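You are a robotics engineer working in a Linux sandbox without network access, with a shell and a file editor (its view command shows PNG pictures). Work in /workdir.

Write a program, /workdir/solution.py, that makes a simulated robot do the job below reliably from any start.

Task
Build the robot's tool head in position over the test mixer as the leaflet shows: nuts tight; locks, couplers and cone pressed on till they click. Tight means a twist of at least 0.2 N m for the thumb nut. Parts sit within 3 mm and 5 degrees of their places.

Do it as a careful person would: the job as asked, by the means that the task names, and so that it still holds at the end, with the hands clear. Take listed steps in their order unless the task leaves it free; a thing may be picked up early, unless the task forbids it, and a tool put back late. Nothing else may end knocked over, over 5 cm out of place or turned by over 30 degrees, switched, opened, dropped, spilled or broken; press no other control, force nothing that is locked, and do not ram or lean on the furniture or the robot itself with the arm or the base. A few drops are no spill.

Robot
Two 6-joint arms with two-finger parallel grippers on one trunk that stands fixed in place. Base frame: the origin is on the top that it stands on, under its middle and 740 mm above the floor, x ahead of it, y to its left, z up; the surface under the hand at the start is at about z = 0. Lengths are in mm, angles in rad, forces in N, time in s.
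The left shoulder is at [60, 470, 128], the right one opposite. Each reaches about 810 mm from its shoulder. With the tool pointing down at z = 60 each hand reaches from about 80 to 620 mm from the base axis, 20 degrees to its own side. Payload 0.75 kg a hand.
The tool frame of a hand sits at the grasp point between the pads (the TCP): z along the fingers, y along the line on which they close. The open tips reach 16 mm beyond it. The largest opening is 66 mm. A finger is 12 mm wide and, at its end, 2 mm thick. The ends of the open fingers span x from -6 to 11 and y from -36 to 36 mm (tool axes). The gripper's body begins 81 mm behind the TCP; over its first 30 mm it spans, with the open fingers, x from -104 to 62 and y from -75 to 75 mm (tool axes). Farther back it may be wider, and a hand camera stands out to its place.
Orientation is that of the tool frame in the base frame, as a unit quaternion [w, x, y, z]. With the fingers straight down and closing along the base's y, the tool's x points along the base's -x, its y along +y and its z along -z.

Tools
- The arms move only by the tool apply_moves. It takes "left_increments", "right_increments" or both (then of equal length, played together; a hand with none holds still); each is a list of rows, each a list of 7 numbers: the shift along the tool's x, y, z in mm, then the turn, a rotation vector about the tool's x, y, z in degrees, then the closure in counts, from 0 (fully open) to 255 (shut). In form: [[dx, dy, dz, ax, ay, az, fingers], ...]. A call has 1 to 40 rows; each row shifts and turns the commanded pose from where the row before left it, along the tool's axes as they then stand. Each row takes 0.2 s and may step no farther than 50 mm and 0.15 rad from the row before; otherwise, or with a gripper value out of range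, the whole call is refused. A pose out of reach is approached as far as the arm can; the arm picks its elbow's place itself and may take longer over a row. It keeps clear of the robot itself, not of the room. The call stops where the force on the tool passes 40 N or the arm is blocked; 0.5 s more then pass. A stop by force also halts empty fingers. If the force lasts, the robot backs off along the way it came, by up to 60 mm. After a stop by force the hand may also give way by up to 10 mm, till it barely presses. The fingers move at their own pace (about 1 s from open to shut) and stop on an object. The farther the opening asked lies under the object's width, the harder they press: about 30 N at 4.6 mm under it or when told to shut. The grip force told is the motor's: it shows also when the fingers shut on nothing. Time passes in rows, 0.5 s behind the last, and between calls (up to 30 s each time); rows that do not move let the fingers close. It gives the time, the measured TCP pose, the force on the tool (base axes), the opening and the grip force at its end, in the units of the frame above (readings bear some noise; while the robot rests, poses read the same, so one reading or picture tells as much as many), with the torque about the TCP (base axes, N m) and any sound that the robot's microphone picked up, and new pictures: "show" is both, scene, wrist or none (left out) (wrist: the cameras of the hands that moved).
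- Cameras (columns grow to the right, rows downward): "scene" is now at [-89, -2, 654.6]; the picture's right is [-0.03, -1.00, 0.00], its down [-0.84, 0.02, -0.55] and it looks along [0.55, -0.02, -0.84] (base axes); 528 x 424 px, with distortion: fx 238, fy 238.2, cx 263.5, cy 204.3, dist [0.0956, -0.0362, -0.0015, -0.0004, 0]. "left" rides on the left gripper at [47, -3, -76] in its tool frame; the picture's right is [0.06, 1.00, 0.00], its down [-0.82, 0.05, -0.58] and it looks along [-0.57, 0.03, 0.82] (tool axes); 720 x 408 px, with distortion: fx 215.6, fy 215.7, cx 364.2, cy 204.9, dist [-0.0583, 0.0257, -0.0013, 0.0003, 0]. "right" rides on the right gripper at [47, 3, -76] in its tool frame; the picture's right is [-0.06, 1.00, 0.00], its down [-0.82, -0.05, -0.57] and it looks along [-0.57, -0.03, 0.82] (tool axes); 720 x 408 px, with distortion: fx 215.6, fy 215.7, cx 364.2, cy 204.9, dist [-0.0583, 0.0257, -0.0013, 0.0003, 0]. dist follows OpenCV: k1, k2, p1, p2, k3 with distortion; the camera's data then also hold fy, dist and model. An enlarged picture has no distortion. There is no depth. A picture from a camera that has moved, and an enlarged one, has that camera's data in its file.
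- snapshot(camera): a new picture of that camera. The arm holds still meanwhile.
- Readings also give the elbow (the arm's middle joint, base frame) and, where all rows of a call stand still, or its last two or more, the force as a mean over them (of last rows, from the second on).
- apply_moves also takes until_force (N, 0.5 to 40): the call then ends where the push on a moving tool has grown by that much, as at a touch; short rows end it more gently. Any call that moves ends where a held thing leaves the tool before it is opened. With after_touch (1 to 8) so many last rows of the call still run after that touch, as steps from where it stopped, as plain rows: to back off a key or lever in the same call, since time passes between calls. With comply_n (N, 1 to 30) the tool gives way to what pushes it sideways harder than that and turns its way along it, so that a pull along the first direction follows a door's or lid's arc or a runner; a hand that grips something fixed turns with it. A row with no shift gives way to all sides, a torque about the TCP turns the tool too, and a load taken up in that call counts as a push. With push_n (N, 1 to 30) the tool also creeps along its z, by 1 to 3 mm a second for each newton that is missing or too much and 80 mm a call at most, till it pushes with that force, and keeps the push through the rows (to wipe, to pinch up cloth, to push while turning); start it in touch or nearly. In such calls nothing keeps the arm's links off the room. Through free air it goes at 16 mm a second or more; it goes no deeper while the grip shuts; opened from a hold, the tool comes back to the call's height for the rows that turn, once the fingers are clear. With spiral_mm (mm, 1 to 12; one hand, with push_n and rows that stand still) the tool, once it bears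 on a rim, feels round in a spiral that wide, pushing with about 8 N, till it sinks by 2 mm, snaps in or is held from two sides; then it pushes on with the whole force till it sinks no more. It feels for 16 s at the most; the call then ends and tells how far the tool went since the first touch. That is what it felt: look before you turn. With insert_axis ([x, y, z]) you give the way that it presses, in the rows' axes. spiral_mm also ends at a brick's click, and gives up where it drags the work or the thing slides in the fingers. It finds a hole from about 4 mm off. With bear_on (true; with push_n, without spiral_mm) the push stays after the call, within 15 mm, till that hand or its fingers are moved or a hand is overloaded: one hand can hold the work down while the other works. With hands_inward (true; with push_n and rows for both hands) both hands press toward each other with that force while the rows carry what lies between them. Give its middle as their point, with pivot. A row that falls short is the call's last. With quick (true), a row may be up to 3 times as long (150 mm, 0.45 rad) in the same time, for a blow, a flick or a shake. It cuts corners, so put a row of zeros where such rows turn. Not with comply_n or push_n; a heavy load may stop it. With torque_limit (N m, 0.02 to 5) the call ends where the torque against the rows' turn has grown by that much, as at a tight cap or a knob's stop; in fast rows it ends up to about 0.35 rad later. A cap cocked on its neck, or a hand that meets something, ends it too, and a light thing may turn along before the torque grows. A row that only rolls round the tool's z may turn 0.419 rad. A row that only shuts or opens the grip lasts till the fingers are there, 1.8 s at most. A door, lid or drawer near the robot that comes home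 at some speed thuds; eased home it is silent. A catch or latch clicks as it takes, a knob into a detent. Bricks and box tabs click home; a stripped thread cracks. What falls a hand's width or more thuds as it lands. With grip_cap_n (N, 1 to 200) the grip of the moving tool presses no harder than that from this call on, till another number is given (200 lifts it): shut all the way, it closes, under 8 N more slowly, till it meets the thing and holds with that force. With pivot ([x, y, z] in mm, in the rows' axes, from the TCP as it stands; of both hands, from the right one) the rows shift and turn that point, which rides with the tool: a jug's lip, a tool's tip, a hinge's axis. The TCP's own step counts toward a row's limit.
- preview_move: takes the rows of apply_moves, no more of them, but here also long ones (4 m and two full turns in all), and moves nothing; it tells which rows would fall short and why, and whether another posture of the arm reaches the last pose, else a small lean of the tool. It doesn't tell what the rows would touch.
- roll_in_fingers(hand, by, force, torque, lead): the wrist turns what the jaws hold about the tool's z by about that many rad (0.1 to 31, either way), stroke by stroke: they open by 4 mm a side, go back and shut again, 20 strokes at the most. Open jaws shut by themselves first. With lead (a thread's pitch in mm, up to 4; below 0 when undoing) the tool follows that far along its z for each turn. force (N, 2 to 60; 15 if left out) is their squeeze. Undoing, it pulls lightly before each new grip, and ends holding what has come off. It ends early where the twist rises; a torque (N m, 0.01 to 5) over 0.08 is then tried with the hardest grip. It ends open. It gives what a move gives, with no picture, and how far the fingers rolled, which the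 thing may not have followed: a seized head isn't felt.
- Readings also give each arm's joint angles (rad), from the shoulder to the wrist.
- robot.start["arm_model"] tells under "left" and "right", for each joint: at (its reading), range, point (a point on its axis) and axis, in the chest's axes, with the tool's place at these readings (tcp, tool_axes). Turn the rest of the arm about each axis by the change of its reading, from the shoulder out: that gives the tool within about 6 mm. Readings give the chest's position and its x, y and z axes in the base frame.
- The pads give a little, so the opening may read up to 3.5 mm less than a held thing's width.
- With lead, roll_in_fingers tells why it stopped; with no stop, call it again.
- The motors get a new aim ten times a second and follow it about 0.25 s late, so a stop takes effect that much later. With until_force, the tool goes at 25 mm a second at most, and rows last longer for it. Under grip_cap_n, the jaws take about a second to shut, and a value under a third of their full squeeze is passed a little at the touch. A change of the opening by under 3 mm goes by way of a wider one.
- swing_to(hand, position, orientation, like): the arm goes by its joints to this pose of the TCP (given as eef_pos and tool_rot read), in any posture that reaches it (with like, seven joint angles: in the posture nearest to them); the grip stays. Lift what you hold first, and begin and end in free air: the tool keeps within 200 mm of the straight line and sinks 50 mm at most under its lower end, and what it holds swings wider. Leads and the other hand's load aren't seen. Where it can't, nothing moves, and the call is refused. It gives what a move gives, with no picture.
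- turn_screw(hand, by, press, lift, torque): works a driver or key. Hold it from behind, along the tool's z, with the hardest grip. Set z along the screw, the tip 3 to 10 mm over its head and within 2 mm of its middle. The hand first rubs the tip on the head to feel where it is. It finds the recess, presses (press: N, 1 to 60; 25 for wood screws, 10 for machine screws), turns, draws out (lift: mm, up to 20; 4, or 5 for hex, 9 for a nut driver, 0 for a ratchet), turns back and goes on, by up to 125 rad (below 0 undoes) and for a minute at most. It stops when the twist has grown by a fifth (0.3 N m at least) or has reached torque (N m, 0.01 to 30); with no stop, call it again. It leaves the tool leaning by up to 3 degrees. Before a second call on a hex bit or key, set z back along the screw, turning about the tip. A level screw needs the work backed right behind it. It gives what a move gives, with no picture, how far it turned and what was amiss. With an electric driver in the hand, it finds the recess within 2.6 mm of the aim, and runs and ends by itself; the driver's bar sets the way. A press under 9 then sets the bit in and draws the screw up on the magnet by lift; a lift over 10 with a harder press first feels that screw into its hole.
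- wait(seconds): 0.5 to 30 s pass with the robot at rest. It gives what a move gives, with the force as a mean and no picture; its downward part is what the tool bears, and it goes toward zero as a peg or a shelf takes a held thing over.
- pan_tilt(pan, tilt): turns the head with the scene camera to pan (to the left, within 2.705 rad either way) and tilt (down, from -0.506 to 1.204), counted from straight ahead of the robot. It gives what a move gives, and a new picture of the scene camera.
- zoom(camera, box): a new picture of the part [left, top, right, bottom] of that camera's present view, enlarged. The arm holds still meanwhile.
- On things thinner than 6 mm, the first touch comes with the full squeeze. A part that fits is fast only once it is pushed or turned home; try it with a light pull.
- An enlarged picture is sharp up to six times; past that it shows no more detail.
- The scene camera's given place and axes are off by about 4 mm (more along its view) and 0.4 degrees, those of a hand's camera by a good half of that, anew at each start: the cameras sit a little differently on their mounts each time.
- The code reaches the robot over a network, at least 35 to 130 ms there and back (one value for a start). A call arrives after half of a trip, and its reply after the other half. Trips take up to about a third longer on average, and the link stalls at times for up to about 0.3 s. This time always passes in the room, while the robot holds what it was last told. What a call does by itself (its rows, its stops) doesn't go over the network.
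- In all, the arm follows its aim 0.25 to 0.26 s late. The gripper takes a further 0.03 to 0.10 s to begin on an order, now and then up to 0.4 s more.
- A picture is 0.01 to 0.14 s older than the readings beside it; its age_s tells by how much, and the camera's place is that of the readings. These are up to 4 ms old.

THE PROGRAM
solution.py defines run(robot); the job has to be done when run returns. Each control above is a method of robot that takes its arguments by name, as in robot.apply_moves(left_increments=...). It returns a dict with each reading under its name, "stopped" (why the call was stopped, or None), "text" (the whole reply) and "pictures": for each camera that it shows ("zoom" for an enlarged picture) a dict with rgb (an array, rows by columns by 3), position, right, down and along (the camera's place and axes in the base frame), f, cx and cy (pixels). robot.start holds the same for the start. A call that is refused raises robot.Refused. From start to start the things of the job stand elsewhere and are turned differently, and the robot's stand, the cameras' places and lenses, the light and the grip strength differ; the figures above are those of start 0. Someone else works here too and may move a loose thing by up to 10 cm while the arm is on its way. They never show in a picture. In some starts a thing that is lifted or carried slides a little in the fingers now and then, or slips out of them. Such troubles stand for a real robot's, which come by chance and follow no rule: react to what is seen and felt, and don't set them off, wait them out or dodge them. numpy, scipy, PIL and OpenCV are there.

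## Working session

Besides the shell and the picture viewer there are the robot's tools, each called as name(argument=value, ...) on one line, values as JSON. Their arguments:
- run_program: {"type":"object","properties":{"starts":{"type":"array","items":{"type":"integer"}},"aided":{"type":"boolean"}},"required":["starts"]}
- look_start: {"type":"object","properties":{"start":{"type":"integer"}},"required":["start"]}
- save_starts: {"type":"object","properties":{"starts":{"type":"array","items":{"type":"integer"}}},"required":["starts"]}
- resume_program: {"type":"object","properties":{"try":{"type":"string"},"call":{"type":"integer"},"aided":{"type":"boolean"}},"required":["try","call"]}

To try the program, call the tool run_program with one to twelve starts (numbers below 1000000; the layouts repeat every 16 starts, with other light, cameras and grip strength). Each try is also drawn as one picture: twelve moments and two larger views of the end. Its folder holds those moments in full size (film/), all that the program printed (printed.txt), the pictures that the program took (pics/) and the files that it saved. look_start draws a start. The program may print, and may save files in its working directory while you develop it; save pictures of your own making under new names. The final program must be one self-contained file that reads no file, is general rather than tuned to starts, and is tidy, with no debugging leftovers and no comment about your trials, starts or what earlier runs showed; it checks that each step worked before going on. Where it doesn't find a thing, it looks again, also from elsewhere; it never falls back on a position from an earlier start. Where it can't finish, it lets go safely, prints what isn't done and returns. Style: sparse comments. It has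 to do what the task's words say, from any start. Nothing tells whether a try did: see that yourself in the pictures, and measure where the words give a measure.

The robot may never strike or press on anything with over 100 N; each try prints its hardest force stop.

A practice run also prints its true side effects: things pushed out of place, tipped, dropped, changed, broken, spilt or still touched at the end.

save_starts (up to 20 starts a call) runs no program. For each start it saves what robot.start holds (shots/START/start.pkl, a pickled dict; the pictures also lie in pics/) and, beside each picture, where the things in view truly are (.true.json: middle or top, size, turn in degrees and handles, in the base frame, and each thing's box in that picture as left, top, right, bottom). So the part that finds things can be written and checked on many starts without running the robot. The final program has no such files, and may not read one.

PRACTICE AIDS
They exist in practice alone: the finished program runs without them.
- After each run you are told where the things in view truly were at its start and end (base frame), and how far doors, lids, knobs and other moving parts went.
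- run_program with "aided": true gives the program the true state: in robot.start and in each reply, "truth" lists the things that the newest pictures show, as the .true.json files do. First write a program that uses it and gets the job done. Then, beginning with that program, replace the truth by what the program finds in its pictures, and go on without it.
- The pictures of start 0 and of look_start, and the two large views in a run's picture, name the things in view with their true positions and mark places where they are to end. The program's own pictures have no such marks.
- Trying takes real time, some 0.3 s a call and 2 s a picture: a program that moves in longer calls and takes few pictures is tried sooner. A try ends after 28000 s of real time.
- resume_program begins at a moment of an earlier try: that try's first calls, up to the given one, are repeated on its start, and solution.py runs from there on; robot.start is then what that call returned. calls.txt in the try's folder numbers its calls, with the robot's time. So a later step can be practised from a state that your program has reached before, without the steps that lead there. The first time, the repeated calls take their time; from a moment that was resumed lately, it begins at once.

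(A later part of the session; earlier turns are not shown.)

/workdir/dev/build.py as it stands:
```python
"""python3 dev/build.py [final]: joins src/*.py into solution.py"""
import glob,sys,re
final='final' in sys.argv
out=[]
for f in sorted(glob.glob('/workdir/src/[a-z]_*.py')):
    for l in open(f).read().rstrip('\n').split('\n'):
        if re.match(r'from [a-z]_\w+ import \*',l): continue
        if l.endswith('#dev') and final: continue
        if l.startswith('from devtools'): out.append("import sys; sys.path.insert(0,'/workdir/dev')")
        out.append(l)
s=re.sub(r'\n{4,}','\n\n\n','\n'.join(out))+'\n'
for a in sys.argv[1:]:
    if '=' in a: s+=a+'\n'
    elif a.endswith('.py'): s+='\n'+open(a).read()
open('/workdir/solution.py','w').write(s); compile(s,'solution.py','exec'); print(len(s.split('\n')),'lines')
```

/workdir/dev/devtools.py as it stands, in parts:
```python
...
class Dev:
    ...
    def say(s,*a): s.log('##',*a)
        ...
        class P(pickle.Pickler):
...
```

```bash
cd /workdir; cat src/h_hands.py src/i_mount.py
```

```text
from g_table import *  #dev


# ---------------------------------------------------------------- looking and handling

class Hands:
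    def __init__(self, robot):
        self.robot, self.table = robot, Table(robot)
        self.arms = [Arm(robot, 'right'), Arm(robot, 'left')]

    def heard(self, sound):
        return sum(arm.sounds.count(sound) for arm in self.arms)

    def park(self, arm):
        if norm(arm.tool[:3, 3] - arm.rest[:3, 3]) > 40:
            self.travel(arm, arm.rest)

    def travel(self, arm, goal):
        if goal is not arm.rest:
            self.park(self.arms[arm is self.arms[0]])
        arm.regain()
        arm.move(*route(arm, self.table.room(), goal), step=30)

    def viewpoint(self, arm, point, swing=0):
        """A pose from which the hand's camera overlooks the point."""
        toward = point[:2] - arm.shoulder[:2]
        yaw = np.degrees(np.arctan2(toward[1], toward[0])) + swing
        room = self.table.room()
        for back in (30, 70, 110, 150, 190, 230):
            T = pose((*point[:2], max(190, point[2] + 90)), about_z(yaw)) @ pose((-back, 0, 0), DOWN)
            T = raised(T, room.lift(arm.points(T, WIDEST)))
            if arm.slack(T) > 0.15 and norm(T[:2, 3] - arm.shoulder[:2]) > 190:
                return T
        return None

    def overlook(self, point):
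        """Takes the nearer hand to where it sees the point."""
        arm = self.arms[int(point[1] > 0)]
        goal = self.viewpoint(arm, point)
        if goal is None:
            return None
        self.travel(arm, goal)
        arm.open_to(WIDEST)
        return arm

    def calibrate(self, arm):
        """Learns how the arm truly stands, from views of the large things."""
        table = self.table
        if not any(arm.find_fingers(opening) for opening in (40, 55, 25)):
            raise Trouble(f"the {arm.side} hand's camera does not make out the fingers")
        arm.open_to(WIDEST)
        large = [t for t in table.things if t.kind.radius > 60 and t is not table.dock and t.kind is not BAR]
        near = min(large, key=lambda t: norm(t.T[:3, 3] - arm.shoulder))
        seen = 0
        for mark, swing in (near, 0), (table.dock, 0), (table.dock, 45), (table.dock, -45), (near, -60), (near, 60):
            goal = self.viewpoint(arm, mark.middle, swing)
            if goal is not None:
                self.travel(arm, goal)
                pic = arm.picture(cube(mark.middle, np.array([1, 1, 0]) * (mark.kind.radius + (0 if seen else 60))))
                seen += arm.observe(pic, [mark], table.others(mark), None if mark is table.dock else mark,
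                                    trusted=mark.kind.radius > 100)
        if seen < 3:
            raise Trouble(f"the {arm.side} hand's camera does not make out the things")
        arm.calibrated = True

    def examine(self, kind, point):
        """Looks at a place from several sides, and notes a part of the kind that is there, however it lies."""
        table, arm, pictures = self.table, self.arms[int(point[1] > 0)], []
        for swing in (-50, 0, 50):
            goal = self.viewpoint(arm, point, swing)
            if goal is not None:
                self.travel(arm, goal)
                arm.open_to(WIDEST)
                pictures.append(arm.picture(cube(point, kind.size + 30)))
        table.loose = [t for t in table.loose if t.kind is not kind or norm(t.middle - point) > 1]
        T = lie_of(kind, point, pictures, table.around(point)) if pictures else None
        DEV.say('examined', kind.name, point, *(() if T is None else (float(tilt_of(T)), T[:3, 3], T[:3, 2])))  #dev
        if T is not None and all(norm(t.middle - Thing(kind, T).middle) > 10 for t in table.things if t.kind is kind):
            table.loose.append(Thing(kind, T))
            table.map_strangers()

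    def search(self):
        """Looks with the hands' cameras for parts that the head's camera does not find, or that may have fallen."""
        table, examined = self.table, []

        def follow_up(top):
            for kind in table.fallen.intersection(table.missing()):
                for p in top.blots(kind, table.things, lambda p: on_table(p, 660)):
                    if kind in table.missing() and all(k is not kind or norm(p - q) > 25 for k, q in examined):
                        examined.append((kind, p))
                        self.examine(kind, p)

        follow_up(table.overview)
        behind_dock = carry(table.dock.T, [(90, -100, 0), (90, 100, 0)])
        for point in *behind_dock, *(np.array([x, y, 0.0]) for y in (-250, -500, 250, 500, 0) for x in (420, 200)):
            if table.missing() and (arm := self.overlook(point)):
                follow_up(table.add_missing([arm.picture()], point[:2] - 220, point[:2] + 220))
                table.map_strangers()
        table.fallen.update(table.missing())

    def sight(self, arm, thing, margin):
        pic = arm.picture(cube(thing.middle, np.ptp(np.vstack(thing.solids), axis=0) / 2 + [margin, margin, 0]))
        if not arm.observe(pic, [thing], self.table.others(thing), thing):
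            self.table.loose.remove(thing)
            raise Trouble(f'the {thing.kind.name} is not where it was')

    def sight_load(self, arm, pic):
        """Corrects where the part sits in the fingers."""
        load, frame = [(arm.load.kind.shape, arm.part)], arm.tool @ pose(PAD)
        others = [t.placed for t in self.table.assembly]
        snug = Fit(pic, load, others, frame, spread((0.6, 0.4, 0.4), (0.4, 0.7, 0.5)), search=2)
        slid = Fit(pic, load, others, frame, spread((3, 0.4, 4), (0.4, 8, 0.5)), search=10, reach=3)
        fit = slid if slid.score > snug.score + max(0.2, 18 / (slid.count + 1)) and slid.count > 40 else snug
        DEV.log('  slid', slid.score, slid.x * [1, 1, 1, 57.3, 57.3, 57.3], 'snug', snug.score)  #dev
        DEV.fit('held ' + arm.load.kind.name, pic, fit, load, others)  #dev
        if np.abs(fit.x * [1, 1, 1, 57.3, 57.3, 57.3]).max() > 1.5: DEV.say('SLID', fit.score, fit.x * [1, 1, 1, 57.3, 57.3, 57.3])  #dev
        if fit.score > 0.4:
            arm.held = inv(arm.tool) @ fit.move @ arm.part

    def close_look(self, arm):
        kind = arm.load.kind
        pic = arm.picture(np.vstack([carry(arm.part, kind.corners), cube(carry(arm.part, (0, 0, -15)), 35)]))
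        self.sight_load(arm, pic)
        return pic

    def sight_assembly(self, arm, pic, extra):
        things = self.table.assembly
        return arm.observe(pic, things, [*self.table.others(*things), *extra], least=0.35, trusted=0.6)

    def pick(self, thing, way):
        arm, kind, over = way.arm, thing.kind, way.grip.over
        place = inv(thing.T) @ way.start @ way.grip.T
        self.travel(arm, above(arm, thing.T @ place, over + 50))
        arm.grip = way.grip
        arm.open_to(opening_for(way.grip))
        self.sight(arm, thing, 40)
        arm.move(above(arm, thing.T @ place, over + 7), step=15)
        self.sight(arm, thing, 12)
        arm.settle(above(arm, thing.T @ place, over + 7), PAD, 1.5)
        arm.move(thing.T @ place, step=6)
        arm.settle(thing.T @ place, PAD, 1.2, tries=2)
        arm.open_to(0)
        DEV.say('gripped', kind.name, arm.opening)  #dev
        self.table.loose.remove(thing)
        if not -5 < arm.opening - way.grip.width < 2:
            self.let_go(arm)
            raise Trouble(f'the fingers did not close well on the {kind.name}')
        off = twist_of(pose(-PAD) @ inv(arm.tool) @ thing.T @ place @ pose(PAD)) * [1, 0, 1, 0, 1, 0]
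        arm.load, arm.held = thing, pose(PAD) @ twist(off) @ pose(-PAD) @ inv(way.grip.T)
        DEV.log('  off', off * [1, 1, 1, 57.3, 57.3, 57.3])  #dev
        arm.move(above(arm, arm.tool, thing.caught + 6), step=5)
        arm.move(above(arm, arm.tool, 45), step=12)

    @staticmethod
    def let_go(arm):
        arm.relax()
        arm.load = None
        arm.open_to(opening_for(arm.grip))
        arm.go(above(arm, arm.tool, arm.grip.over + 12), step=8)

    def set_down(self, arm, spot):
        self.travel(arm, raised(spot, 16) @ inv(arm.held))
        self.close_look(arm)
        arm.settle(raised(spot, 8) @ inv(arm.held), PAD, 3, tries=1)
        arm.go(raised(spot, -2) @ inv(arm.held), step=4, touching=True)
        self.table.loose.append(Thing(arm.load.kind, pose((*(arm.part - spot)[:2, 3], 0)) @ spot))
        self.let_go(arm)

    def reach_for(self, thing, choices):
        """The arm that best gets at a part with one of these grips, and its pose there."""
        room = self.table.room(thing)
        best = cheapest(hold(arm, room, thing.kind, thing.T, grip, 10, 1) for arm, grip in product(self.arms, choices))
        if best.cost == np.inf:
            raise Trouble(f'no hand gets at the {thing.kind.name}')
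        return best.arm, best.at @ best.grip.T

    def tip_over(self, thing):
        """Pushes a long part that lies on its side over onto its foot."""
        kind, T = thing.kind, thing.T
        toward = -T[:2, 2] if abs(T[2, 2]) < 0.9 else T[:2, 0]
        frame = pose(T[:3, 3], about_z(np.degrees(np.arctan2(toward[1], toward[0]))))
        P = carry(inv(frame) @ T, kind.corners)
        level = P[:, 2].max() - 9
        start = P[P[:, 2] > level, 0].min() - 18, 0, level
        arm, goal = self.reach_for(thing, [
            Grip(inv(T) @ frame @ pose(start, upright(yaw, lean)) @ pose((-4, 0, -16)), 9, 0)
            for yaw in (0, 180) for lean in (0, 15, -15)])
        place = inv(T) @ goal
        self.travel(arm, raised(goal, 50))
        arm.open_to(20)
        self.sight(arm, thing, 40)
        arm.settle(thing.T @ place, PAD, 2, tries=2)
        push = (thing.T[:3, 3] - carry(arm.tool, (4, 0, 16))) * [1, 1, 0]
        push /= norm(push)
        arm.go(pose(push * (24 + 0.6 * kind.face[0])) @ arm.tool, step=3, touching=True)
        arm.go(raised(arm.tool, 60), step=10)
        thing.T = pose((*(thing.T[:3, 3] + push * kind.face[0] / 2)[:2], 0), about_z(yaw_of(T)))
from h_hands import *  #dev


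# ---------------------------------------------------------------- mounting

STROKE, TIGHT, PROOF = 1.4, 0.21, 0.1


def pair(x, y, z):
    return [(x, s * y, z) for s in SIDES]


def height(arm, seat):
    return arm.part[2, 3] - seat[2, 3]


class Fitter(Hands):
    def mount(self, arm, seat):
        """Puts the held part on its seat."""
        kind, clicks = arm.load.kind, self.heard('snap')
        for _ in range(5):
            self.line_up(arm, seat)
            if self.insert(arm, seat):
                break
            self.withdraw(arm, seat)
        else:
            raise Trouble(f'the {kind.name} does not go in')
        if kind.fastens == 'click':
            self.press(arm, seat @ inv(arm.held), clicks)
        self.let_go(arm)
        thing = self.inspect(arm, kind, seat)
        if thing not in self.table.built:
            raise Trouble(f'the {kind.name} did not stay on its seat')
        thing.fast |= self.heard('snap') > clicks and kind.fastens == 'click'

    def line_up(self, arm, seat):
        """Brings the held part to just over its mate."""
        kind = arm.load.kind
        hover = raised(seat, kind.entry + 20) @ inv(arm.held)
        asides = [(45, 90), (45, -90)] if kind.face[0] > 45 else [(0, 0)]
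        views = [pose(hover[:3, :2] @ aside * [1, 1, 0]) @ hover for aside in asides]
        seen = False
        for view in sorted(views, key=lambda T: norm(T[:3, 3] - arm.tool[:3, 3])):
            if arm.overreach(view) < 15:
                self.travel(arm, view)
                pic = arm.picture(None if kind.ways else cube(seat[:3, 3], 70))
                self.sight_load(arm, pic)
                seen |= self.sight_assembly(arm, pic, [(kind.shape, arm.part)])
        if not seen:
            raise Trouble('the dock is not to be seen')
        if arm.slack(seat @ inv(arm.held)) < 0 or self.table.room().blocks(arm.points(seat @ inv(arm.held), kind.width)):
            raise Trouble(f'the {kind.name} has slid too far in the fingers')
        if len(asides) > 1:
            self.travel(arm, raised(seat, kind.entry + 20) @ inv(arm.held))
        arm.move(raised(seat, kind.entry + 6) @ inv(arm.held), step=8)
        pic = self.close_look(arm)
        if len(asides) == 1:
            self.sight_assembly(arm, pic, [(kind.shape, arm.part)])
        feet = pair(0, 0.4 * kind.face[1] if kind.radius > 40 else 0, 0)
        arm.settle(raised(seat, kind.entry + 4) @ inv(arm.held), carry(arm.held, feet), 0.6)

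    def insert(self, arm, seat):
        """Lowers the held part to where it rests, and tells whether it got there."""
        kind = arm.load.kind
        rest, clicks = THREAD if kind.fastens == 'thread' else 0, self.heard('snap')
        near = rest + (4 if kind.fastens == 'click' else 3)
        for force in (10, 14, 17):
            self.lower(arm, seat, rest - 3)
            DEV.say('lowered', kind.name, arm.part[:3, 3] - seat[:3, 3])  #dev
            if height(arm, seat) > near and self.heard('snap') == clicks:
                down = arm.read[:3, :3].T @ (0, 0, -1)
                arm.send([arm.command] * 2, push_n=force, spiral_mm=3, insert_axis=down.tolist())
                arm.restart()
                arm.regain()
                DEV.say('felt', kind.name, arm.part[:3, 3] - seat[:3, 3])  #dev
            self.close_look(arm)
            DEV.say('stands', arm.part[:3, 3] - seat[:3, 3], float(tilt_of(arm.part)))  #dev
            if height(arm, seat) < near + 0.5 or self.heard('snap') > clicks:
                return True
            if height(arm, seat) > kind.entry - 2.5:
                break
        return False

    @staticmethod
    def lower(arm, seat, end):
        """Lowers the held part in short stages, till it is at that height over its seat or is held up."""
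        aim = before = height(arm, seat)
        while True:
            now = height(arm, seat)
            if now < aim + 5 and aim > end:
                aim = max(end, aim - 9)
            elif now < aim + 5 or now > before - 1.5:
                return
            before = now
            if not arm.go(raised(seat, aim) @ inv(arm.held), step=3, touching=True):
                return

    @staticmethod
    def withdraw(arm, seat):
        arm.go(raised(arm.tool, max(4, arm.load.kind.entry + 8 - height(arm, seat))), step=4, touching=True)

    def press(self, arm, goal, clicks):
        """Presses harder and harder on toward the goal, till something clicks."""
        for depth in range(4, 28, 3):
            if self.heard('snap') > clicks or arm.force[2] > 26 or not arm.go(raised(goal, -depth), step=2, touching=True):
                break
        DEV.say('pressed', self.heard('snap') - clicks, depth, arm.force)  #dev

    def rise_of(self, arm, kind, seat):
        """Where a part stands on or over its seat, or None."""
        pic = arm.picture(cube(carry(seat, (0, 0, kind.height / 2)), max(45, kind.radius + 10) + np.array([0, 0, kind.entry / 2])))
        if not self.sight_assembly(arm, pic, [(kind.shape, seat)]):
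            raise Trouble('the dock is not to be seen')
        others = [t.placed for t in self.table.assembly if norm(t.T[:3, 3] - seat[:3, 3]) > 1]
        best = None
        for rise in np.arange(0, kind.entry + 6, 5):
            T = raised(seat, rise)
            fit = Fit(pic, [(kind.shape, T)], others, T, spread((0.8, 0.8, 3), (1.5, 1.5, 1)), search=4)
            if fit.score > (best[0].score + 0.08 if best else 0.5):
                best = fit, T
        if best: DEV.fit('check ' + kind.name, pic, best[0], [(kind.shape, best[1])], others)  #dev
        if best: DEV.say('checked', kind.name, best[0].score, (best[0].move @ best[1])[:3, 3] - seat[:3, 3])  #dev
        return best and best[0].move @ best[1]

    def inspect(self, arm, kind, seat):
        """Notes a part that is on its seat as built, and one that is caught above it as loose."""
        T = self.rise_of(arm, kind, seat)
        if T is None:
            self.table.fallen.add(kind)
            return None
        rise = T[2, 3] - seat[2, 3]
        if rise < 3.2 + (THREAD if kind.fastens else 0):
            self.table.built.append(thing := Thing(kind, seat))
        else:
            self.table.loose.append(thing := Thing(kind, T))
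            thing.caught, thing.cov = max(0, kind.entry - rise), spread(1, 1)
        return thing

    def push_home(self, thing):
        """Presses on a part with the fingertips."""
        arm, goal = self.reach_for(thing, pokes(thing.kind))
        clicks = self.heard('snap')
        self.travel(arm, raised(goal, 30))
        self.sight_assembly(arm, arm.picture(cube(thing.middle, 70)), [])
        arm.open_to(0)
        arm.settle(raised(goal, 8), PAD, 1.0)
        self.press(arm, goal, clicks)
        arm.go(raised(goal, 30), step=8)
        arm.open_to(40)
        return self.heard('snap') > clicks

    def screw(self, nut):
        """Runs a nut down and tightens it, in short strokes; tells whether it is tight on its seat."""
        arm, _ = self.reach_for(nut, [Grip(pose((0, 0, 22), DOWN), NUT.width, 0)])
        out = nut.T[:2, 3] - arm.shoulder[:2]
        axes = upright(np.degrees(np.arctan2(out[1], out[0])), 0)
        over = pose(nut.T[:3, 3] + (0, 0, 40), axes)
        if norm(arm.tool[:3, 3] - over[:3, 3]) > 30:
            self.travel(arm, raised(over, 8))
        arm.open_to(opening_for(NUT))
        place = self.sight_nut(arm, nut, over)
        DEV.truth(arm, nut)  #dev
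        nut.borne = 0.0
        for _ in range(45):
            centre = pose((*place[:2], nut.T[2, 3] + 21.5 + nut.thread / 2), axes)
            if (tight := self.stroke(arm, nut, centre)) is not None:
                break
        DEV.truth(arm, nut)  #dev
        rise = self.sight_nut(arm, nut, over)[2] - nut.T[2, 3]
        nut.thread = np.clip(nut.thread, rise - 2.5, max(0, rise - 1))
        return bool(tight) and -2.2 < rise < 2.5

    def sight_nut(self, arm, nut, over):
        arm.move(raised(arm.tool, max(0, over[2, 3] - arm.tool[2, 3])), over, step=8)
        T = self.rise_of(arm, NUT, nut.T)
        if T is None:
            self.table.built.remove(nut)
            raise Trouble('a nut is not on its stud')
        return T[:3, 3]

    @staticmethod
    def stroke(arm, nut, centre):
        """One turn of the wrist with the nut in the fingers.

        Gives True once the nut bears the twist, False if it binds too early, and None while it goes on turning.
        """
        pivot = PAD * [1.3, 0, 0]
        arm.settle(centre @ pose(R=spin([0, 0, -STROKE / 2])) @ pose(-pivot), pivot + pair(0, 10, 0), 1.0, tries=3)
        arm.open_to(0)
        held, first, going = carry(arm.tool, pivot), arm.q[5], True
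        while going and nut.borne < PROOF and (rest := first + STROKE - arm.q[5]) > 0.1:
            before, free = arm.q[5], 2 * np.pi * nut.thread - 1
            if free > 0.2:
                going = arm.roll(min(rest, free), pivot, torque_limit=0.2)
                arm.idle_twists.append(arm.twist)
            else:
                going = arm.roll(0.06 if nut.borne else 0.12, pivot)
                nut.borne += np.clip(arm.twist - np.median(arm.idle_twists) - TIGHT, 0, 0.8 * PROOF)
            nut.thread -= (arm.q[5] - before) / (2 * np.pi)
            going &= abs(arm.opening - NUT.width) < 3 and norm(carry(arm.tool, pivot) - held) < 4
            DEV.say('twist', arm.opening, float(nut.thread), float(arm.q[5]), arm.twist, carry(arm.tool, pivot) - centre[:3, 3])  #dev
        arm.open_to(opening_for(NUT))
        if not going or nut.borne >= PROOF:
            return bool(going)
        arm.roll(first - arm.q[5], pivot)
        return None
```

```bash
cd /workdir; python3 dev/build.py; cat dev/exp_drop.py; cat dev/devtools.py; cat dev/show.sh
```

```text
2003 lines
import pickle, json
def run(robot):
    robot = DEV.start(robot, globals())
    job = Job(robot); t = job.table
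    job.prepare(); DEV.save(job, 0)
    rng = np.random.default_rng(int(abs(robot.start['left_eef_pos'][0]) * 10))
    data = []
    def truths(r):
        tr = r.get('truth') or []
        return tr['things'] if isinstance(tr, dict) else tr
    order = sorted(t.loose, key=lambda x: -x.kind.radius)
    for thing in order:
        kind = thing.kind
        try:
            seat = raised(t.dock.T, 130)
            way = t.plan(job.arms, thing, seat, [])
            if way.cost == np.inf: continue
            job.pick(thing, way); arm = way.arm
            poses = route(arm, t.room(), raised(way.end, 40) @ way.grip)
            k = int(len(poses) * rng.uniform(0.15, 0.6)) + 1
            arm.move(*poses[:k], step=30)
            arm.load = None; arm.counts = 0; at = arm.part[:3, 3]
            arm.go(*poses[k:k + 6], step=30)
            arm.go(raised(arm.tool, 20)); job.park(arm)
            r = robot.pan_tilt(pan=0.0, tilt=1.0)
            known = [x.T[:2, 3] for x in t.loose if x.kind is kind] + [d['p'][:2] for d in data if d['name'] == kind.name]
            mine = [x for x in truths(r) if x['name'] == kind.name and all(norm(np.array(x['centre'][:2]) - p) > 12 for p in known)]
            DEV.say('dropped', kind.name, at, json.dumps(mine)[:400])
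            if not mine: continue
            p = np.array(mine[0]['centre'], float)
            whole = t.head.take()
            tiles = [carry(inv(whole.cam), cube((270, y, 0), np.array([190, 120, 0]))) for y in (-380, 380, 0)]
            pics = [whole, *(t.head.take(tile) for tile in tiles)]
            views = []
            ghost = Thing(Kind('ghost', [rod(0, 0, 2 * kind.radius + 20, 0, max(2 * p[2], 30) + 10)], (1, 1, 1), None, 0), pose((*p[:2], 0)))
            a = job.arms[int(p[1] > 0)]
            for swing in (-40, 40):
                goal = job.viewpoint(a, p, swing)
                if goal is not None:
                    job.travel(a, goal); a.open_to(WIDEST)
                    views.append(a.picture(cube(p, max(kind.radius, kind.height / 2) + 25)))
            job.park(a)
            pack = lambda q: dict(rgb=cv2.imencode('.png', q.rgb)[1], cam=q.cam, f=q.f, c=q.c, mask=cv2.imencode('.png', q.mask.astype(np.uint8))[1])
            data.append(dict(name=kind.name, p=p, truth=mine[0], at=at, head=[pack(q) for q in pics], views=[pack(q) for q in views],
                             things=[(x.kind.name, x.T) for x in t.things]))
            pickle.dump(data, open('drops.pkl', 'wb'))
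            t.built.append(ghost)
        except (Trouble, robot.Refused) as e:
            DEV.say('TROUBLE', e)
            for arm in job.arms:
                arm.load = None
                with suppress(Trouble): job.clear_hand(arm)
"""Development-only logging for the program."""
import os, time, re, numpy as np, cv2, draw
class Dev:
    def __init__(s): s.n=0; s.f=None; s.robot=None; s.t0=time.time(); s.c0=time.process_time()
    def log(s,*a):
        if s.robot is None: return
        if s.f is None: s.f=open('dev.txt','w'); os.makedirs('fits',exist_ok=True)
        with np.printoptions(precision=1,suppress=True,linewidth=220):
            print(f'[{s.robot.n}]',*[f'{x:.2f}' if isinstance(x,float) else x for x in a],file=s.f,flush=True)
    def say(s,*a): s.log('##',*a)
    def reply(s,arm,r):
        ls=[l for l in r['text'].split('\n') if l and not re.match(r'(left|right)_|clock|chest|head|picture|(left|right) joints allow|stops so far',l)]
        if ls: s.log('  REPLY',' / '.join(ls)[:500])
    def went(s,arm,goal,lead,q):
        if s.robot is None: return
        turn_of,inv,carry=(s.G[k] for k in ('turn_of','inv','carry'))
        s.log('  went',arm.side[0],goal[:3,3],'miss',carry(arm.tool,(3,0,12))-carry(goal,(3,0,12)),np.degrees(turn_of(arm.tool@inv(goal))),'dq',(arm.q-q)*1e3,'lead',lead*1e3,'F',np.array(arm.reply[arm.side+'_wrist_force']),'w',arm.opening)
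    def fit(s,name,pic,fit,things,others):
        if s.robot is None: return
        s.n+=1; k=[1,1,1,57.3,57.3,57.3]
        s.log(f'  fit#{s.n}',name,fit.score,fit.count,'x',fit.x*k,'sd',np.sqrt(np.abs(np.diag(fit.cov)))*k)
        im=draw.overlay(pic,[([(sh,fit.move@T) for sh,T in things],others)],1)
        cv2.imwrite(f'fits/{s.n:03d}.jpg',im[...,::-1],[1,80])
        import pickle
        pickle.dump(dict(name=name,call=s.robot.n,cam=pic.cam,f=pic.f,c=pic.c,mask=cv2.imencode('.png',pic.mask.astype(np.uint8))[1],things=things,others=others,move=fit.move,frame=fit.frame,prior=np.linalg.inv(fit.stiffness),score=fit.score,cov=fit.cov),open(f'fits/{s.n:03d}.pkl','wb'))
    def truth(s,arm,thing):
        if s.robot is None or not s.G.get('TRUTH'): return
        r=s.robot.snapshot(camera=arm.side)
        tr=r.get('truth') or []
        for t in (tr['things'] if isinstance(tr,dict) else tr):
            if t.get('name')==thing.kind.name and abs(t['centre'][1]-thing.T[1,3])<20 and t['centre'][2]>100: s.say('   truth',t['centre'],t['yaw'],t.get('tilt'))
    def save(s,job,k):
        import pickle
        d=dict(k=k,call=s.robot.n,table={a:b for a,b in job.table.__dict__.items() if a not in('robot','head','strangers','gazes','overview','seen')},
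               arms=[{a:b for a,b in arm.__dict__.items() if a not in('robot','camera')} for arm in job.arms],
               strangers=cv2.imencode('.png',np.uint16(np.vstack(job.table.strangers)))[1])
        import __main__,sys
        ts=job.table.things
        class P(pickle.Pickler):
            def persistent_id(self,o):
                n=type(o).__name__
                if n=='Kind': return ('K',o.name)
                if n=='Thing': return ('T',id(o),o.kind.name,{a:b for a,b in o.__dict__.items() if a!='kind'})
        with open(f'state_{k}.pkl','wb') as f: P(f).dump(d)
        s.say('STATE',k,'call',s.robot.n)
    def load(s,job,path,G):
        import pickle
        kinds={v.name:v for v in G.values() if type(v).__name__=='Kind'}; made={}
        class U(pickle.Unpickler):
            def persistent_load(self,p):
                if p[0]=='K': return kinds[p[1]]
                if p[1] not in made: made[p[1]]=t=G['Thing'](kinds[p[2]],np.eye(4)); t.fast=True; t.__dict__.update(p[3])
                return made[p[1]]
        d=U(open(path,'rb')).load()
        job.table.__dict__.update(d['table']); job.table.strangers=np.split(np.float32(cv2.imdecode(d['strangers'],-1)),4)
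        for arm,a in zip(job.arms,d['arms']): arm.__dict__.update(a); arm.calibrated=True
        job.pops=job.heard('pop')
        if s.robot: s.robot.n=d['call']
        return d['k']
    def start(s,robot,G):
        import rec,pickle
        s.G=G
        s.resume=G.get('RESUME'); s.stop=G.get('STOP',99)
        if s.resume:
            first=rec.load(os.path.dirname(s.resume))[0][2]
            s.robot=rec.Rec(robot,dict(first,pictures={c:dict(p,rgb=np.zeros((424,528,3) if c=='scene' else (408,720,3),np.uint8)) for c,p in first['pictures'].items()}))
        else: s.robot=rec.Rec(robot)
        return s.robot
DEV=Dev()
#!/bin/bash
# show.sh RUN [pattern] : condensed dev log
grep -E "${2:-##|REPLY}" /workdir/runs/$1/dev.txt | grep -v '## found\|STATE' | sed 's/  */ /g; s/\[ /[/g; s/ \]/]/g; s/## //; s/; the commanded pose is now the measured one//' | cut -c1-${3:-260}
```

run_program(starts=[8,17,11])

```text
start 8: the program crashed; ended at 129 s after 62 calls; force stops 0; side effects: none; picture: runs/033_start8/film.png
truly, at the start (base frame, mm): setting vial middle [255.0, 42.0, 31.0], turned -117.0 degrees; carrier plate middle [349.0, 182.0, 43.0], turned -100.0 degrees; gripper finger middle [265.0, -285.0, 35.0], turned -90.0 degrees; gripper finger middle [265.0, -340.0, 35.0], turned -90.0 degrees; gripper body middle [142.0, 102.0, 17.0], turned -73.0 degrees; finger sensor middle [325.0, -285.0, 23.0], turned -90.0 degrees; spacer sleeve middle [138.0, 229.0, 10.0], turned -62.0 degrees; finger sensor middle [325.0, -340.0, 23.0], turned -90.0 degrees; spacer sleeve middle [232.0, 354.0, 10.0], turned -65.0 degrees; flange bar middle [558.0, 31.0, 10.0], turned -100.0 degrees; air coupler middle [265.0, -405.0, 26.0], turned -90.0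 degrees; thumb nut middle [192.0, -496.0, 7.0], turned -97.0 degrees; dock lock middle [343.0, -224.0, 9.0], turned -89.0 degrees; air coupler middle [325.0, -405.0, 26.0], turned -90.0 degrees; thumb nut middle [302.0, -484.0, 7.0], turned -66.0 degrees; dock lock middle [428.0, -333.0, 9.0], turned -60.0 degrees
truly, at the end (base frame, mm): setting vial middle [290.0, -99.0, 47.0], turned -147.0 degrees; carrier plate middle [349.0, 182.0, 43.0], turned -100.0 degrees; gripper finger middle [265.0, -285.0, 35.0], turned -90.0 degrees; gripper finger middle [265.0, -340.0, 35.0], turned -90.0 degrees; gripper body middle [142.0, 102.0, 17.0], turned -73.0 degrees; finger sensor middle [325.0, -285.0, 23.0], turned -90.0 degrees; spacer sleeve middle [138.0, 229.0, 10.0], turned -62.0 degrees; finger sensor middle [325.0, -340.0, 23.0], turned -90.0 degrees; spacer sleeve middle [232.0, 354.0, 10.0], turned -65.0 degrees; flange bar middle [558.0, 31.0, 10.0], turned -100.0 degrees; air coupler middle [265.0, -405.0, 26.0], turned -90.0 degrees; thumb nut middle [192.0, -496.0, 7.0], turned -97.0 degrees; dock lock middle [343.0, -224.0, 9.0], turned -89.0 degrees; air coupler middle [325.0, -405.0, 26.0], turned -90.0 degrees; thumb nut middle [302.0, -484.0, 7.0], turned -66.0 degrees; dock lock middle [428.0, -333.0, 9.0], turned -60.0 degrees
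Traceback (most recent call last):
  File "solution.py", line 1999, in run
    job.build()
    ~~~~~~~~~^^
  File "solution.py", line 1980, in build
    DEV.save(self, STEPS.index(step))  #dev
    ~~~~~~~~^^^^^^^^^^^^^^^^^^^^^^^^^
  File "/workdir/dev/devtools.py", line 44, in save
    with open(f'state_{k}.pkl','wb') as f: P(f).dump(d)
                                           ~~~~~~~~~^^^
_pickle.PicklingError: Can't pickle <class '<run_path>.Grip'>: import of module '<run_path>' failed

start 17: the program crashed; ended at 161 s after 74 calls; force stops 0; side effects: none; picture: runs/033_start17/film.png
truly, at the start (base frame, mm): setting vial middle [181.0, 67.0, 31.0], turned -97.0 degrees; carrier plate middle [355.0, 135.0, 43.0], turned -92.0 degrees; gripper finger middle [265.0, -285.0, 35.0], turned -90.0 degrees; gripper finger middle [265.0, -340.0, 35.0], turned -90.0 degrees; gripper body middle [159.0, 186.0, 17.0], turned -82.0 degrees; finger sensor middle [325.0, -285.0, 23.0], turned -90.0 degrees; spacer sleeve middle [243.0, 325.0, 10.0], turned -66.0 degrees; finger sensor middle [325.0, -340.0, 23.0], turned -90.0 degrees; spacer sleeve middle [428.0, 238.0, 10.0], turned -54.0 degrees; flange bar middle [455.0, 41.0, 10.0], turned -92.0 degrees; air coupler middle [265.0, -405.0, 26.0], turned -90.0 degrees; thumb nut middle [177.0, -397.0, 7.0], turned -119.0 degrees; dock lock middle [410.0, -296.0, 9.0], turned -89.0 degrees; air coupler middle [325.0, -405.0, 26.0], turned -90.0 degrees; thumb nut middle [218.0, -533.0, 7.0], turned -87.0 degrees; dock lock middle [425.0, -217.0, 9.0], turned -100.0 degrees
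truly, at the end (base frame, mm): setting vial middle [291.0, -99.0, 47.0], turned -5.0 degrees; carrier plate middle [355.0, 135.0, 43.0], turned -92.0 degrees; gripper finger middle [265.0, -285.0, 35.0], turned -90.0 degrees; gripper finger middle [265.0, -340.0, 35.0], turned -90.0 degrees; gripper body middle [159.0, 186.0, 17.0], turned -82.0 degrees; finger sensor middle [325.0, -285.0, 23.0], turned -90.0 degrees; spacer sleeve middle [243.0, 325.0, 10.0], turned -66.0 degrees; finger sensor middle [325.0, -340.0, 23.0], turned -90.0 degrees; spacer sleeve middle [428.0, 238.0, 10.0], turned -54.0 degrees; flange bar middle [455.0, 41.0, 10.0], turned -92.0 degrees; air coupler middle [265.0, -405.0, 26.0], turned -90.0 degrees; thumb nut middle [177.0, -397.0, 7.0], turned -119.0 degrees; dock lock middle [410.0, -296.0, 9.0], turned -89.0 degrees; air coupler middle [325.0, -405.0, 26.0], turned -90.0 degrees; thumb nut middle [218.0, -533.0, 7.0], turned -87.0 degrees; dock lock middle [425.0, -217.0, 9.0], turned -100.0 degrees
Traceback (most recent call last):
  File "solution.py", line 1999, in run
    job.build()
    ~~~~~~~~~^^
  File "solution.py", line 1980, in build
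    DEV.save(self, STEPS.index(step))  #dev
    ~~~~~~~~^^^^^^^^^^^^^^^^^^^^^^^^^
  File "/workdir/dev/devtools.py", line 44, in save
    with open(f'state_{k}.pkl','wb') as f: P(f).dump(d)
                                           ~~~~~~~~~^^^
_pickle.PicklingError: Can't pickle <class '<run_path>.Grip'>: import of module '<run_path>' failed

start 11: the program crashed; ended at 143 s after 70 calls; force stops 0; side effects: none; picture: runs/033_start11/film.png
truly, at the start (base frame, mm): setting vial middle [118.0, -67.0, 31.0], turned -128.0 degrees; carrier plate middle [344.0, 115.0, 43.0], turned -91.0 degrees; gripper finger middle [265.0, -285.0, 35.0], turned -90.0 degrees; gripper finger middle [265.0, -340.0, 35.0], turned -90.0 degrees; gripper body middle [164.0, 194.0, 17.0], turned -117.0 degrees; finger sensor middle [325.0, -285.0, 23.0], turned -90.0 degrees; spacer sleeve middle [282.0, 351.0, 10.0], turned -103.0 degrees; finger sensor middle [325.0, -340.0, 23.0], turned -90.0 degrees; spacer sleeve middle [447.0, 213.0, 10.0], turned -107.0 degrees; flange bar middle [464.0, 111.0, 10.0], turned -75.0 degrees; air coupler middle [265.0, -405.0, 26.0], turned -90.0 degrees; thumb nut middle [192.0, -425.0, 7.0], turned -79.0 degrees; dock lock middle [405.0, -276.0, 9.0], turned -60.0 degrees; air coupler middle [325.0, -405.0, 26.0], turned -90.0 degrees; thumb nut middle [284.0, -483.0, 7.0], turned -55.0 degrees; dock lock middle [364.0, -356.0, 9.0], turned -62.0 degrees
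truly, at the end (base frame, mm): setting vial middle [291.0, -100.0, 47.0], turned -143.0 degrees; carrier plate middle [344.0, 115.0, 43.0], turned -91.0 degrees; gripper finger middle [265.0, -285.0, 35.0], turned -90.0 degrees; gripper finger middle [265.0, -340.0, 35.0], turned -90.0 degrees; gripper body middle [164.0, 194.0, 17.0], turned -117.0 degrees; finger sensor middle [325.0, -285.0, 23.0], turned -90.0 degrees; spacer sleeve middle [282.0, 351.0, 10.0], turned -103.0 degrees; finger sensor middle [325.0, -340.0, 23.0], turned -90.0 degrees; spacer sleeve middle [447.0, 213.0, 10.0], turned -107.0 degrees; flange bar middle [464.0, 111.0, 10.0], turned -75.0 degrees; air coupler middle [265.0, -405.0, 26.0], turned -90.0 degrees; thumb nut middle [192.0, -425.0, 7.0], turned -79.0 degrees; dock lock middle [405.0, -276.0, 9.0], turned -60.0 degrees; air coupler middle [325.0, -405.0, 26.0], turned -90.0 degrees; thumb nut middle [284.0, -483.0, 7.0], turned -55.0 degrees; dock lock middle [364.0, -356.0, 9.0], turned -62.0 degrees
Traceback (most recent call last):
  File "solution.py", line 1999, in run
    job.build()
    ~~~~~~~~~^^
  File "solution.py", line 1980, in build
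    DEV.save(self, STEPS.index(step))  #dev
    ~~~~~~~~^^^^^^^^^^^^^^^^^^^^^^^^^
  File "/workdir/dev/devtools.py", line 44, in save
    with open(f'state_{k}.pkl','wb') as f: P(f).dump(d)
                                           ~~~~~~~~~^^^
_pickle.PicklingError: Can't pickle <class '<run_path>.Grip'>: import of module '<run_path>' failed
```

```bash
cd /workdir; python3 - <<'E'
s=open('dev/devtools.py').read()
s=s.replace("""if a not in('robot','head','strangers','gazes','overview','seen')}""","""if a not in('robot','head','strangers','gazes')}""")
s=s.replace("""                if n=='Kind': return ('K',o.name)
""","""                if n=='Kind': return ('K',o.name)
                if n=='Grip': return ('G',tuple(o))
                if n=='TopView':
                    import zlib
                    return ('V',zlib.compress(pickle.dumps({a:(b.astype(np.float16) if a=='colour' else b) for a,b in o.__dict__.items() if a not in('tone','blurred','rgb')}),1))
""")
s=s.replace("""        with open(f'state_{k}.pkl','wb') as f: P(f).dump(d)
""","""        try:
            with open(f'state_{k}.pkl','wb') as f: P(f).dump(d)
        except Exception as e: s.say('NOSAVE',e)
""")
s=s.replace("""                if p[0]=='K': return kinds[p[1]]
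""","""                if p[0]=='K': return kinds[p[1]]
                if p[0]=='G': return G['Grip'](*p[1])
                if p[0]=='V':
                    import zlib
                    v=G['TopView'].__new__(G['TopView']); v.__dict__.update(pickle.loads(zlib.decompress(p[1]))); v.colour=v.colour.astype(np.float32); return v
""")
open('dev/devtools.py','w').write(s)
E
df -h /workdir | tail -1; du -sh runs; python3 dev/build.py
```

```text
/dev/vda        252G  3.3G   78G   5% /
1.9G	runs
2003 lines
```

run_program(starts=[8,17,11])

```text
start 8: the program ran to its end; ended at 1673 s after 904 calls; force stops 0; side effects: none; picture: runs/034_start8/film.png
truly, at the start (base frame, mm): setting vial middle [255.0, 42.0, 31.0], turned -117.0 degrees; carrier plate middle [349.0, 182.0, 43.0], turned -100.0 degrees; gripper finger middle [265.0, -285.0, 35.0], turned -90.0 degrees; gripper finger middle [265.0, -340.0, 35.0], turned -90.0 degrees; gripper body middle [142.0, 102.0, 17.0], turned -73.0 degrees; finger sensor middle [325.0, -285.0, 23.0], turned -90.0 degrees; spacer sleeve middle [138.0, 229.0, 10.0], turned -62.0 degrees; finger sensor middle [325.0, -340.0, 23.0], turned -90.0 degrees; spacer sleeve middle [232.0, 354.0, 10.0], turned -65.0 degrees; flange bar middle [558.0, 31.0, 10.0], turned -100.0 degrees; air coupler middle [265.0, -405.0, 26.0], turned -90.0 degrees; thumb nut middle [192.0, -496.0, 7.0], turned -97.0 degrees; dock lock middle [343.0, -224.0, 9.0], turned -89.0 degrees; air coupler middle [325.0, -405.0, 26.0], turned -90.0 degrees; thumb nut middle [302.0, -484.0, 7.0], turned -66.0 degrees; dock lock middle [428.0, -333.0, 9.0], turned -60.0 degrees
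truly, at the end (base frame, mm): setting vial middle [290.0, -101.0, 47.0], turned -147.0 degrees; carrier plate middle [289.0, -100.0, 137.0], turned -90.0 degrees; gripper body middle [290.0, -100.0, 121.0], turned -90.0 degrees; finger sensor middle [311.0, -119.0, 140.0], turned -60.0 degrees; finger sensor middle [311.0, -80.0, 140.0], turned 2.0 degrees; flange bar middle [290.0, -101.0, 168.0], turned 90.0 degrees; air coupler middle [268.0, -80.0, 144.0], turned -45.0 degrees; thumb nut middle [289.0, -52.0, 173.0], turned -103.0 degrees; dock lock middle [290.0, -182.0, 113.0], turned 76.0 degrees; air coupler middle [268.0, -120.0, 144.0], turned -15.0 degrees; thumb nut middle [289.0, -148.0, 173.0], turned -120.0 degrees; dock lock middle [290.0, -18.0, 113.0], turned -149.0 degrees; changer cone middle [290.0, -101.0, 182.0], turned -115.0 degrees; tool head leaflet middle [611.0, -366.0, 133.0], turned -84.0 degrees

start 17: the program ran to its end; ended at 1567 s after 900 calls; force stops 0; side effects: none; picture: runs/034_start17/film.png
truly, at the start (base frame, mm): setting vial middle [181.0, 67.0, 31.0], turned -97.0 degrees; carrier plate middle [355.0, 135.0, 43.0], turned -92.0 degrees; gripper finger middle [265.0, -285.0, 35.0], turned -90.0 degrees; gripper finger middle [265.0, -340.0, 35.0], turned -90.0 degrees; gripper body middle [159.0, 186.0, 17.0], turned -82.0 degrees; finger sensor middle [325.0, -285.0, 23.0], turned -90.0 degrees; spacer sleeve middle [243.0, 325.0, 10.0], turned -66.0 degrees; finger sensor middle [325.0, -340.0, 23.0], turned -90.0 degrees; spacer sleeve middle [428.0, 238.0, 10.0], turned -54.0 degrees; flange bar middle [455.0, 41.0, 10.0], turned -92.0 degrees; air coupler middle [265.0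, -405.0, 26.0], turned -90.0 degrees; thumb nut middle [177.0, -397.0, 7.0], turned -119.0 degrees; dock lock middle [410.0, -296.0, 9.0], turned -89.0 degrees; air coupler middle [325.0, -405.0, 26.0], turned -90.0 degrees; thumb nut middle [218.0, -533.0, 7.0], turned -87.0 degrees; dock lock middle [425.0, -217.0, 9.0], turned -100.0 degrees
truly, at the end (base frame, mm): setting vial middle [290.0, -100.0, 47.0], turned -112.0 degrees; carrier plate middle [290.0, -100.0, 137.0], turned -90.0 degrees; gripper finger middle [290.0, -76.0, 87.0], turned 90.0 degrees; gripper finger middle [290.0, -123.0, 87.0], turned -91.0 degrees; gripper body middle [290.0, -99.0, 121.0], turned -91.0 degrees; finger sensor middle [311.0, -120.0, 140.0], turned -61.0 degrees; spacer sleeve middle [290.0, -147.0, 148.0], turned -66.0 degrees; finger sensor middle [312.0, -80.0, 140.0], turned 0.0 degrees; flange bar middle [290.0, -99.0, 168.0], turned -91.0 degrees; air coupler middle [268.0, -119.0, 144.0], turned -15.0 degrees; thumb nut middle [290.0, -148.0, 173.0], turned -112.0 degrees; dock lock middle [290.0, -18.0, 113.0], turned -134.0 degrees; air coupler middle [269.0, -79.0, 144.0], turned -45.0 degrees; thumb nut middle [290.0, -52.0, 173.0], turned -37.0 degrees; dock lock middle [290.0, -182.0, 113.0], turned -55.0 degrees; changer cone middle [290.0, -99.0, 182.0], turned -171.0 degrees

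start 11: the program ran to its end; ended at 1616 s after 926 calls; force stops 0; side effects: none; picture: runs/034_start11/film.png
truly, at the start (base frame, mm): setting vial middle [118.0, -67.0, 31.0], turned -128.0 degrees; carrier plate middle [344.0, 115.0, 43.0], turned -91.0 degrees; gripper finger middle [265.0, -285.0, 35.0], turned -90.0 degrees; gripper finger middle [265.0, -340.0, 35.0], turned -90.0 degrees; gripper body middle [164.0, 194.0, 17.0], turned -117.0 degrees; finger sensor middle [325.0, -285.0, 23.0], turned -90.0 degrees; spacer sleeve middle [282.0, 351.0, 10.0], turned -103.0 degrees; finger sensor middle [325.0, -340.0, 23.0], turned -90.0 degrees; spacer sleeve middle [447.0, 213.0, 10.0], turned -107.0 degrees; flange bar middle [464.0, 111.0, 10.0], turned -75.0 degrees; air coupler middle [265.0, -405.0, 26.0], turned -90.0 degrees; thumb nut middle [192.0, -425.0, 7.0], turned -79.0 degrees; dock lock middle [405.0, -276.0, 9.0], turned -60.0 degrees; air coupler middle [325.0, -405.0, 26.0], turned -90.0 degrees; thumb nut middle [284.0, -483.0, 7.0], turned -55.0 degrees; dock lock middle [364.0, -356.0, 9.0], turned -62.0 degrees
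truly, at the end (base frame, mm): setting vial middle [291.0, -100.0, 47.0], turned -144.0 degrees; carrier plate middle [290.0, -100.0, 137.0], turned 90.0 degrees; gripper body middle [290.0, -100.0, 121.0], turned -90.0 degrees; finger sensor middle [311.0, -120.0, 140.0], turned -60.0 degrees; spacer sleeve middle [291.0, -148.0, 148.0], turned -128.0 degrees; spacer sleeve middle [290.0, -52.0, 148.0], turned -122.0 degrees; flange bar middle [290.0, -100.0, 168.0], turned -90.0 degrees; air coupler middle [269.0, -120.0, 144.0], turned -14.0 degrees; thumb nut middle [290.0, -148.0, 173.0], turned -60.0 degrees; dock lock middle [290.0, -18.0, 113.0], turned 0.0 degrees; air coupler middle [269.0, -80.0, 144.0], turned -44.0 degrees; thumb nut middle [291.0, -52.0, 173.0], turned -81.0 degrees; dock lock middle [290.0, -182.0, 113.0], turned 14.0 degrees; changer cone middle [290.0, -100.0, 182.0], turned 168.0 degrees
```

```bash
cd /workdir; for s in 8 17 11; do echo == $s; dev/show.sh 034_start$s 'TROUBLE|SLID|REPLY|make room|turn |examined|NOSAVE|felt|pressed' 200 | grep -v 'heard: snap' | head -40; cat runs/034_start$s/printed.txt; done
```

```text
== 8
[73] SLID 0.75 [0.9 0. 7.7 0.2 -0.8 -0.]
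[178] REPLY the right tool went since the first touch: [-0.6, 1.9, -3.1]
[179] felt gripper finger [0.9 3.8 43.8]
[180] SLID 0.78 [0.1 -0.5 -2.7 0.6 8.3 -0.4]
[191] REPLY the right tool went since the first touch: [-1.9, -2.0, -44.6] / stopped in row 2 (right hand): it sank and bears again, or is held from two sides
[192] felt gripper finger [-0.2 1.7 1.8]
[217] pressed 1 4 [5.3 6. 17.6]
[240] pressed 1 4 [1.3 1.6 14.]
[333] pressed 1 4 [3. 3.8 18.2]
[356] pressed 1 4 [2.3 2.3 18.]
[385] REPLY the left tool went since the first touch: [0.1, 0.6, -28.8] / stopped in row 2 (left hand): it sank and bears again, or is held from two sides
[386] felt spacer sleeve [-0.5 -0.5 0.2]
[387] SLID 0.87 [0.5 0.1 -1.8 -0.1 4.7 0.1]
[391] TROUBLE no spacer sleeve is to be seen
[406] examined spacer sleeve [130.1 234.4 9.] 0.00 [132.5 236.4 0.] [0. 0. 1.]
[418] SLID 0.78 [1.6 -0.1 0.1 -0. 0.1 0.]
[498] REPLY the right tool went since the first touch: [-1.5, -1.2, -8.4] / stopped in row 2 (right hand): it sank and bears again, or is held from two sides
[499] felt flange bar [-0.5 -0.8 -2.4]
[500] SLID 0.90 [0.9 -0.1 -3.4 -0.1 1.6 0.]
[898] pressed 1 4 [3.7 4.6 18.1]
== 17
[80] SLID 0.96 [1.6 -0. 0.2 -0.2 0.1 0.]
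[113] REPLY the right tool went since the first touch: [-0.1, -0.1, -20.0] / stopped in row 2 (right hand): it sank and bears again, or is held from two sides
[114] felt carrier plate [0.6 0.6 -0.]
[168] REPLY the right tool went since the first touch: [-2.3, -1.4, -46.2] / stopped in row 2 (right hand): it sank and bears again, or is held from two sides
[169] felt gripper finger [-1.1 1.6 -0.]
[193] pressed 1 4 [-0.4 -2.4 12.6]
[216] pressed 1 4 [-5.4 -11. 5.9]
[263] REPLY the right tool went since the first touch: [-0.1, -0.3, -60.4] / stopped in row 2 (right hand): it sank and bears again, or is held from two sides
[264] felt gripper body [1. 1.8 -0.3]
[265] SLID 0.89 [0.1 0. -0.5 -0.5 1.5 -0.1]
[336] pressed 1 4 [3.5 6. 13.5]
[360] pressed 1 4 [0. 2.7 13.]
[437] REPLY the right tool went since the first touch: [-0.2, -0.3, -23.5] / stopped in row 2 (right hand): it sank and bears again, or is held from two sides
[438] felt spacer sleeve [0.3 -0.3 0.9]
[894] pressed 1 4 [5.5 10.7 8.6]
== 11
[210] pressed 1 4 [1.8 2.4 15.7]
[235] pressed 1 4 [-0.2 -0.4 20.]
[360] pressed 1 4 [2.2 5.8 18.1]
[382] pressed 1 4 [2. 5.4 19.]
[431] SLID 0.76 [-2.3 -0.1 -0.1 -0. -0.3 0.]
[490] TROUBLE the flange bar is not where it was
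[920] pressed 1 10 [3.5 4.3 18.6]
```

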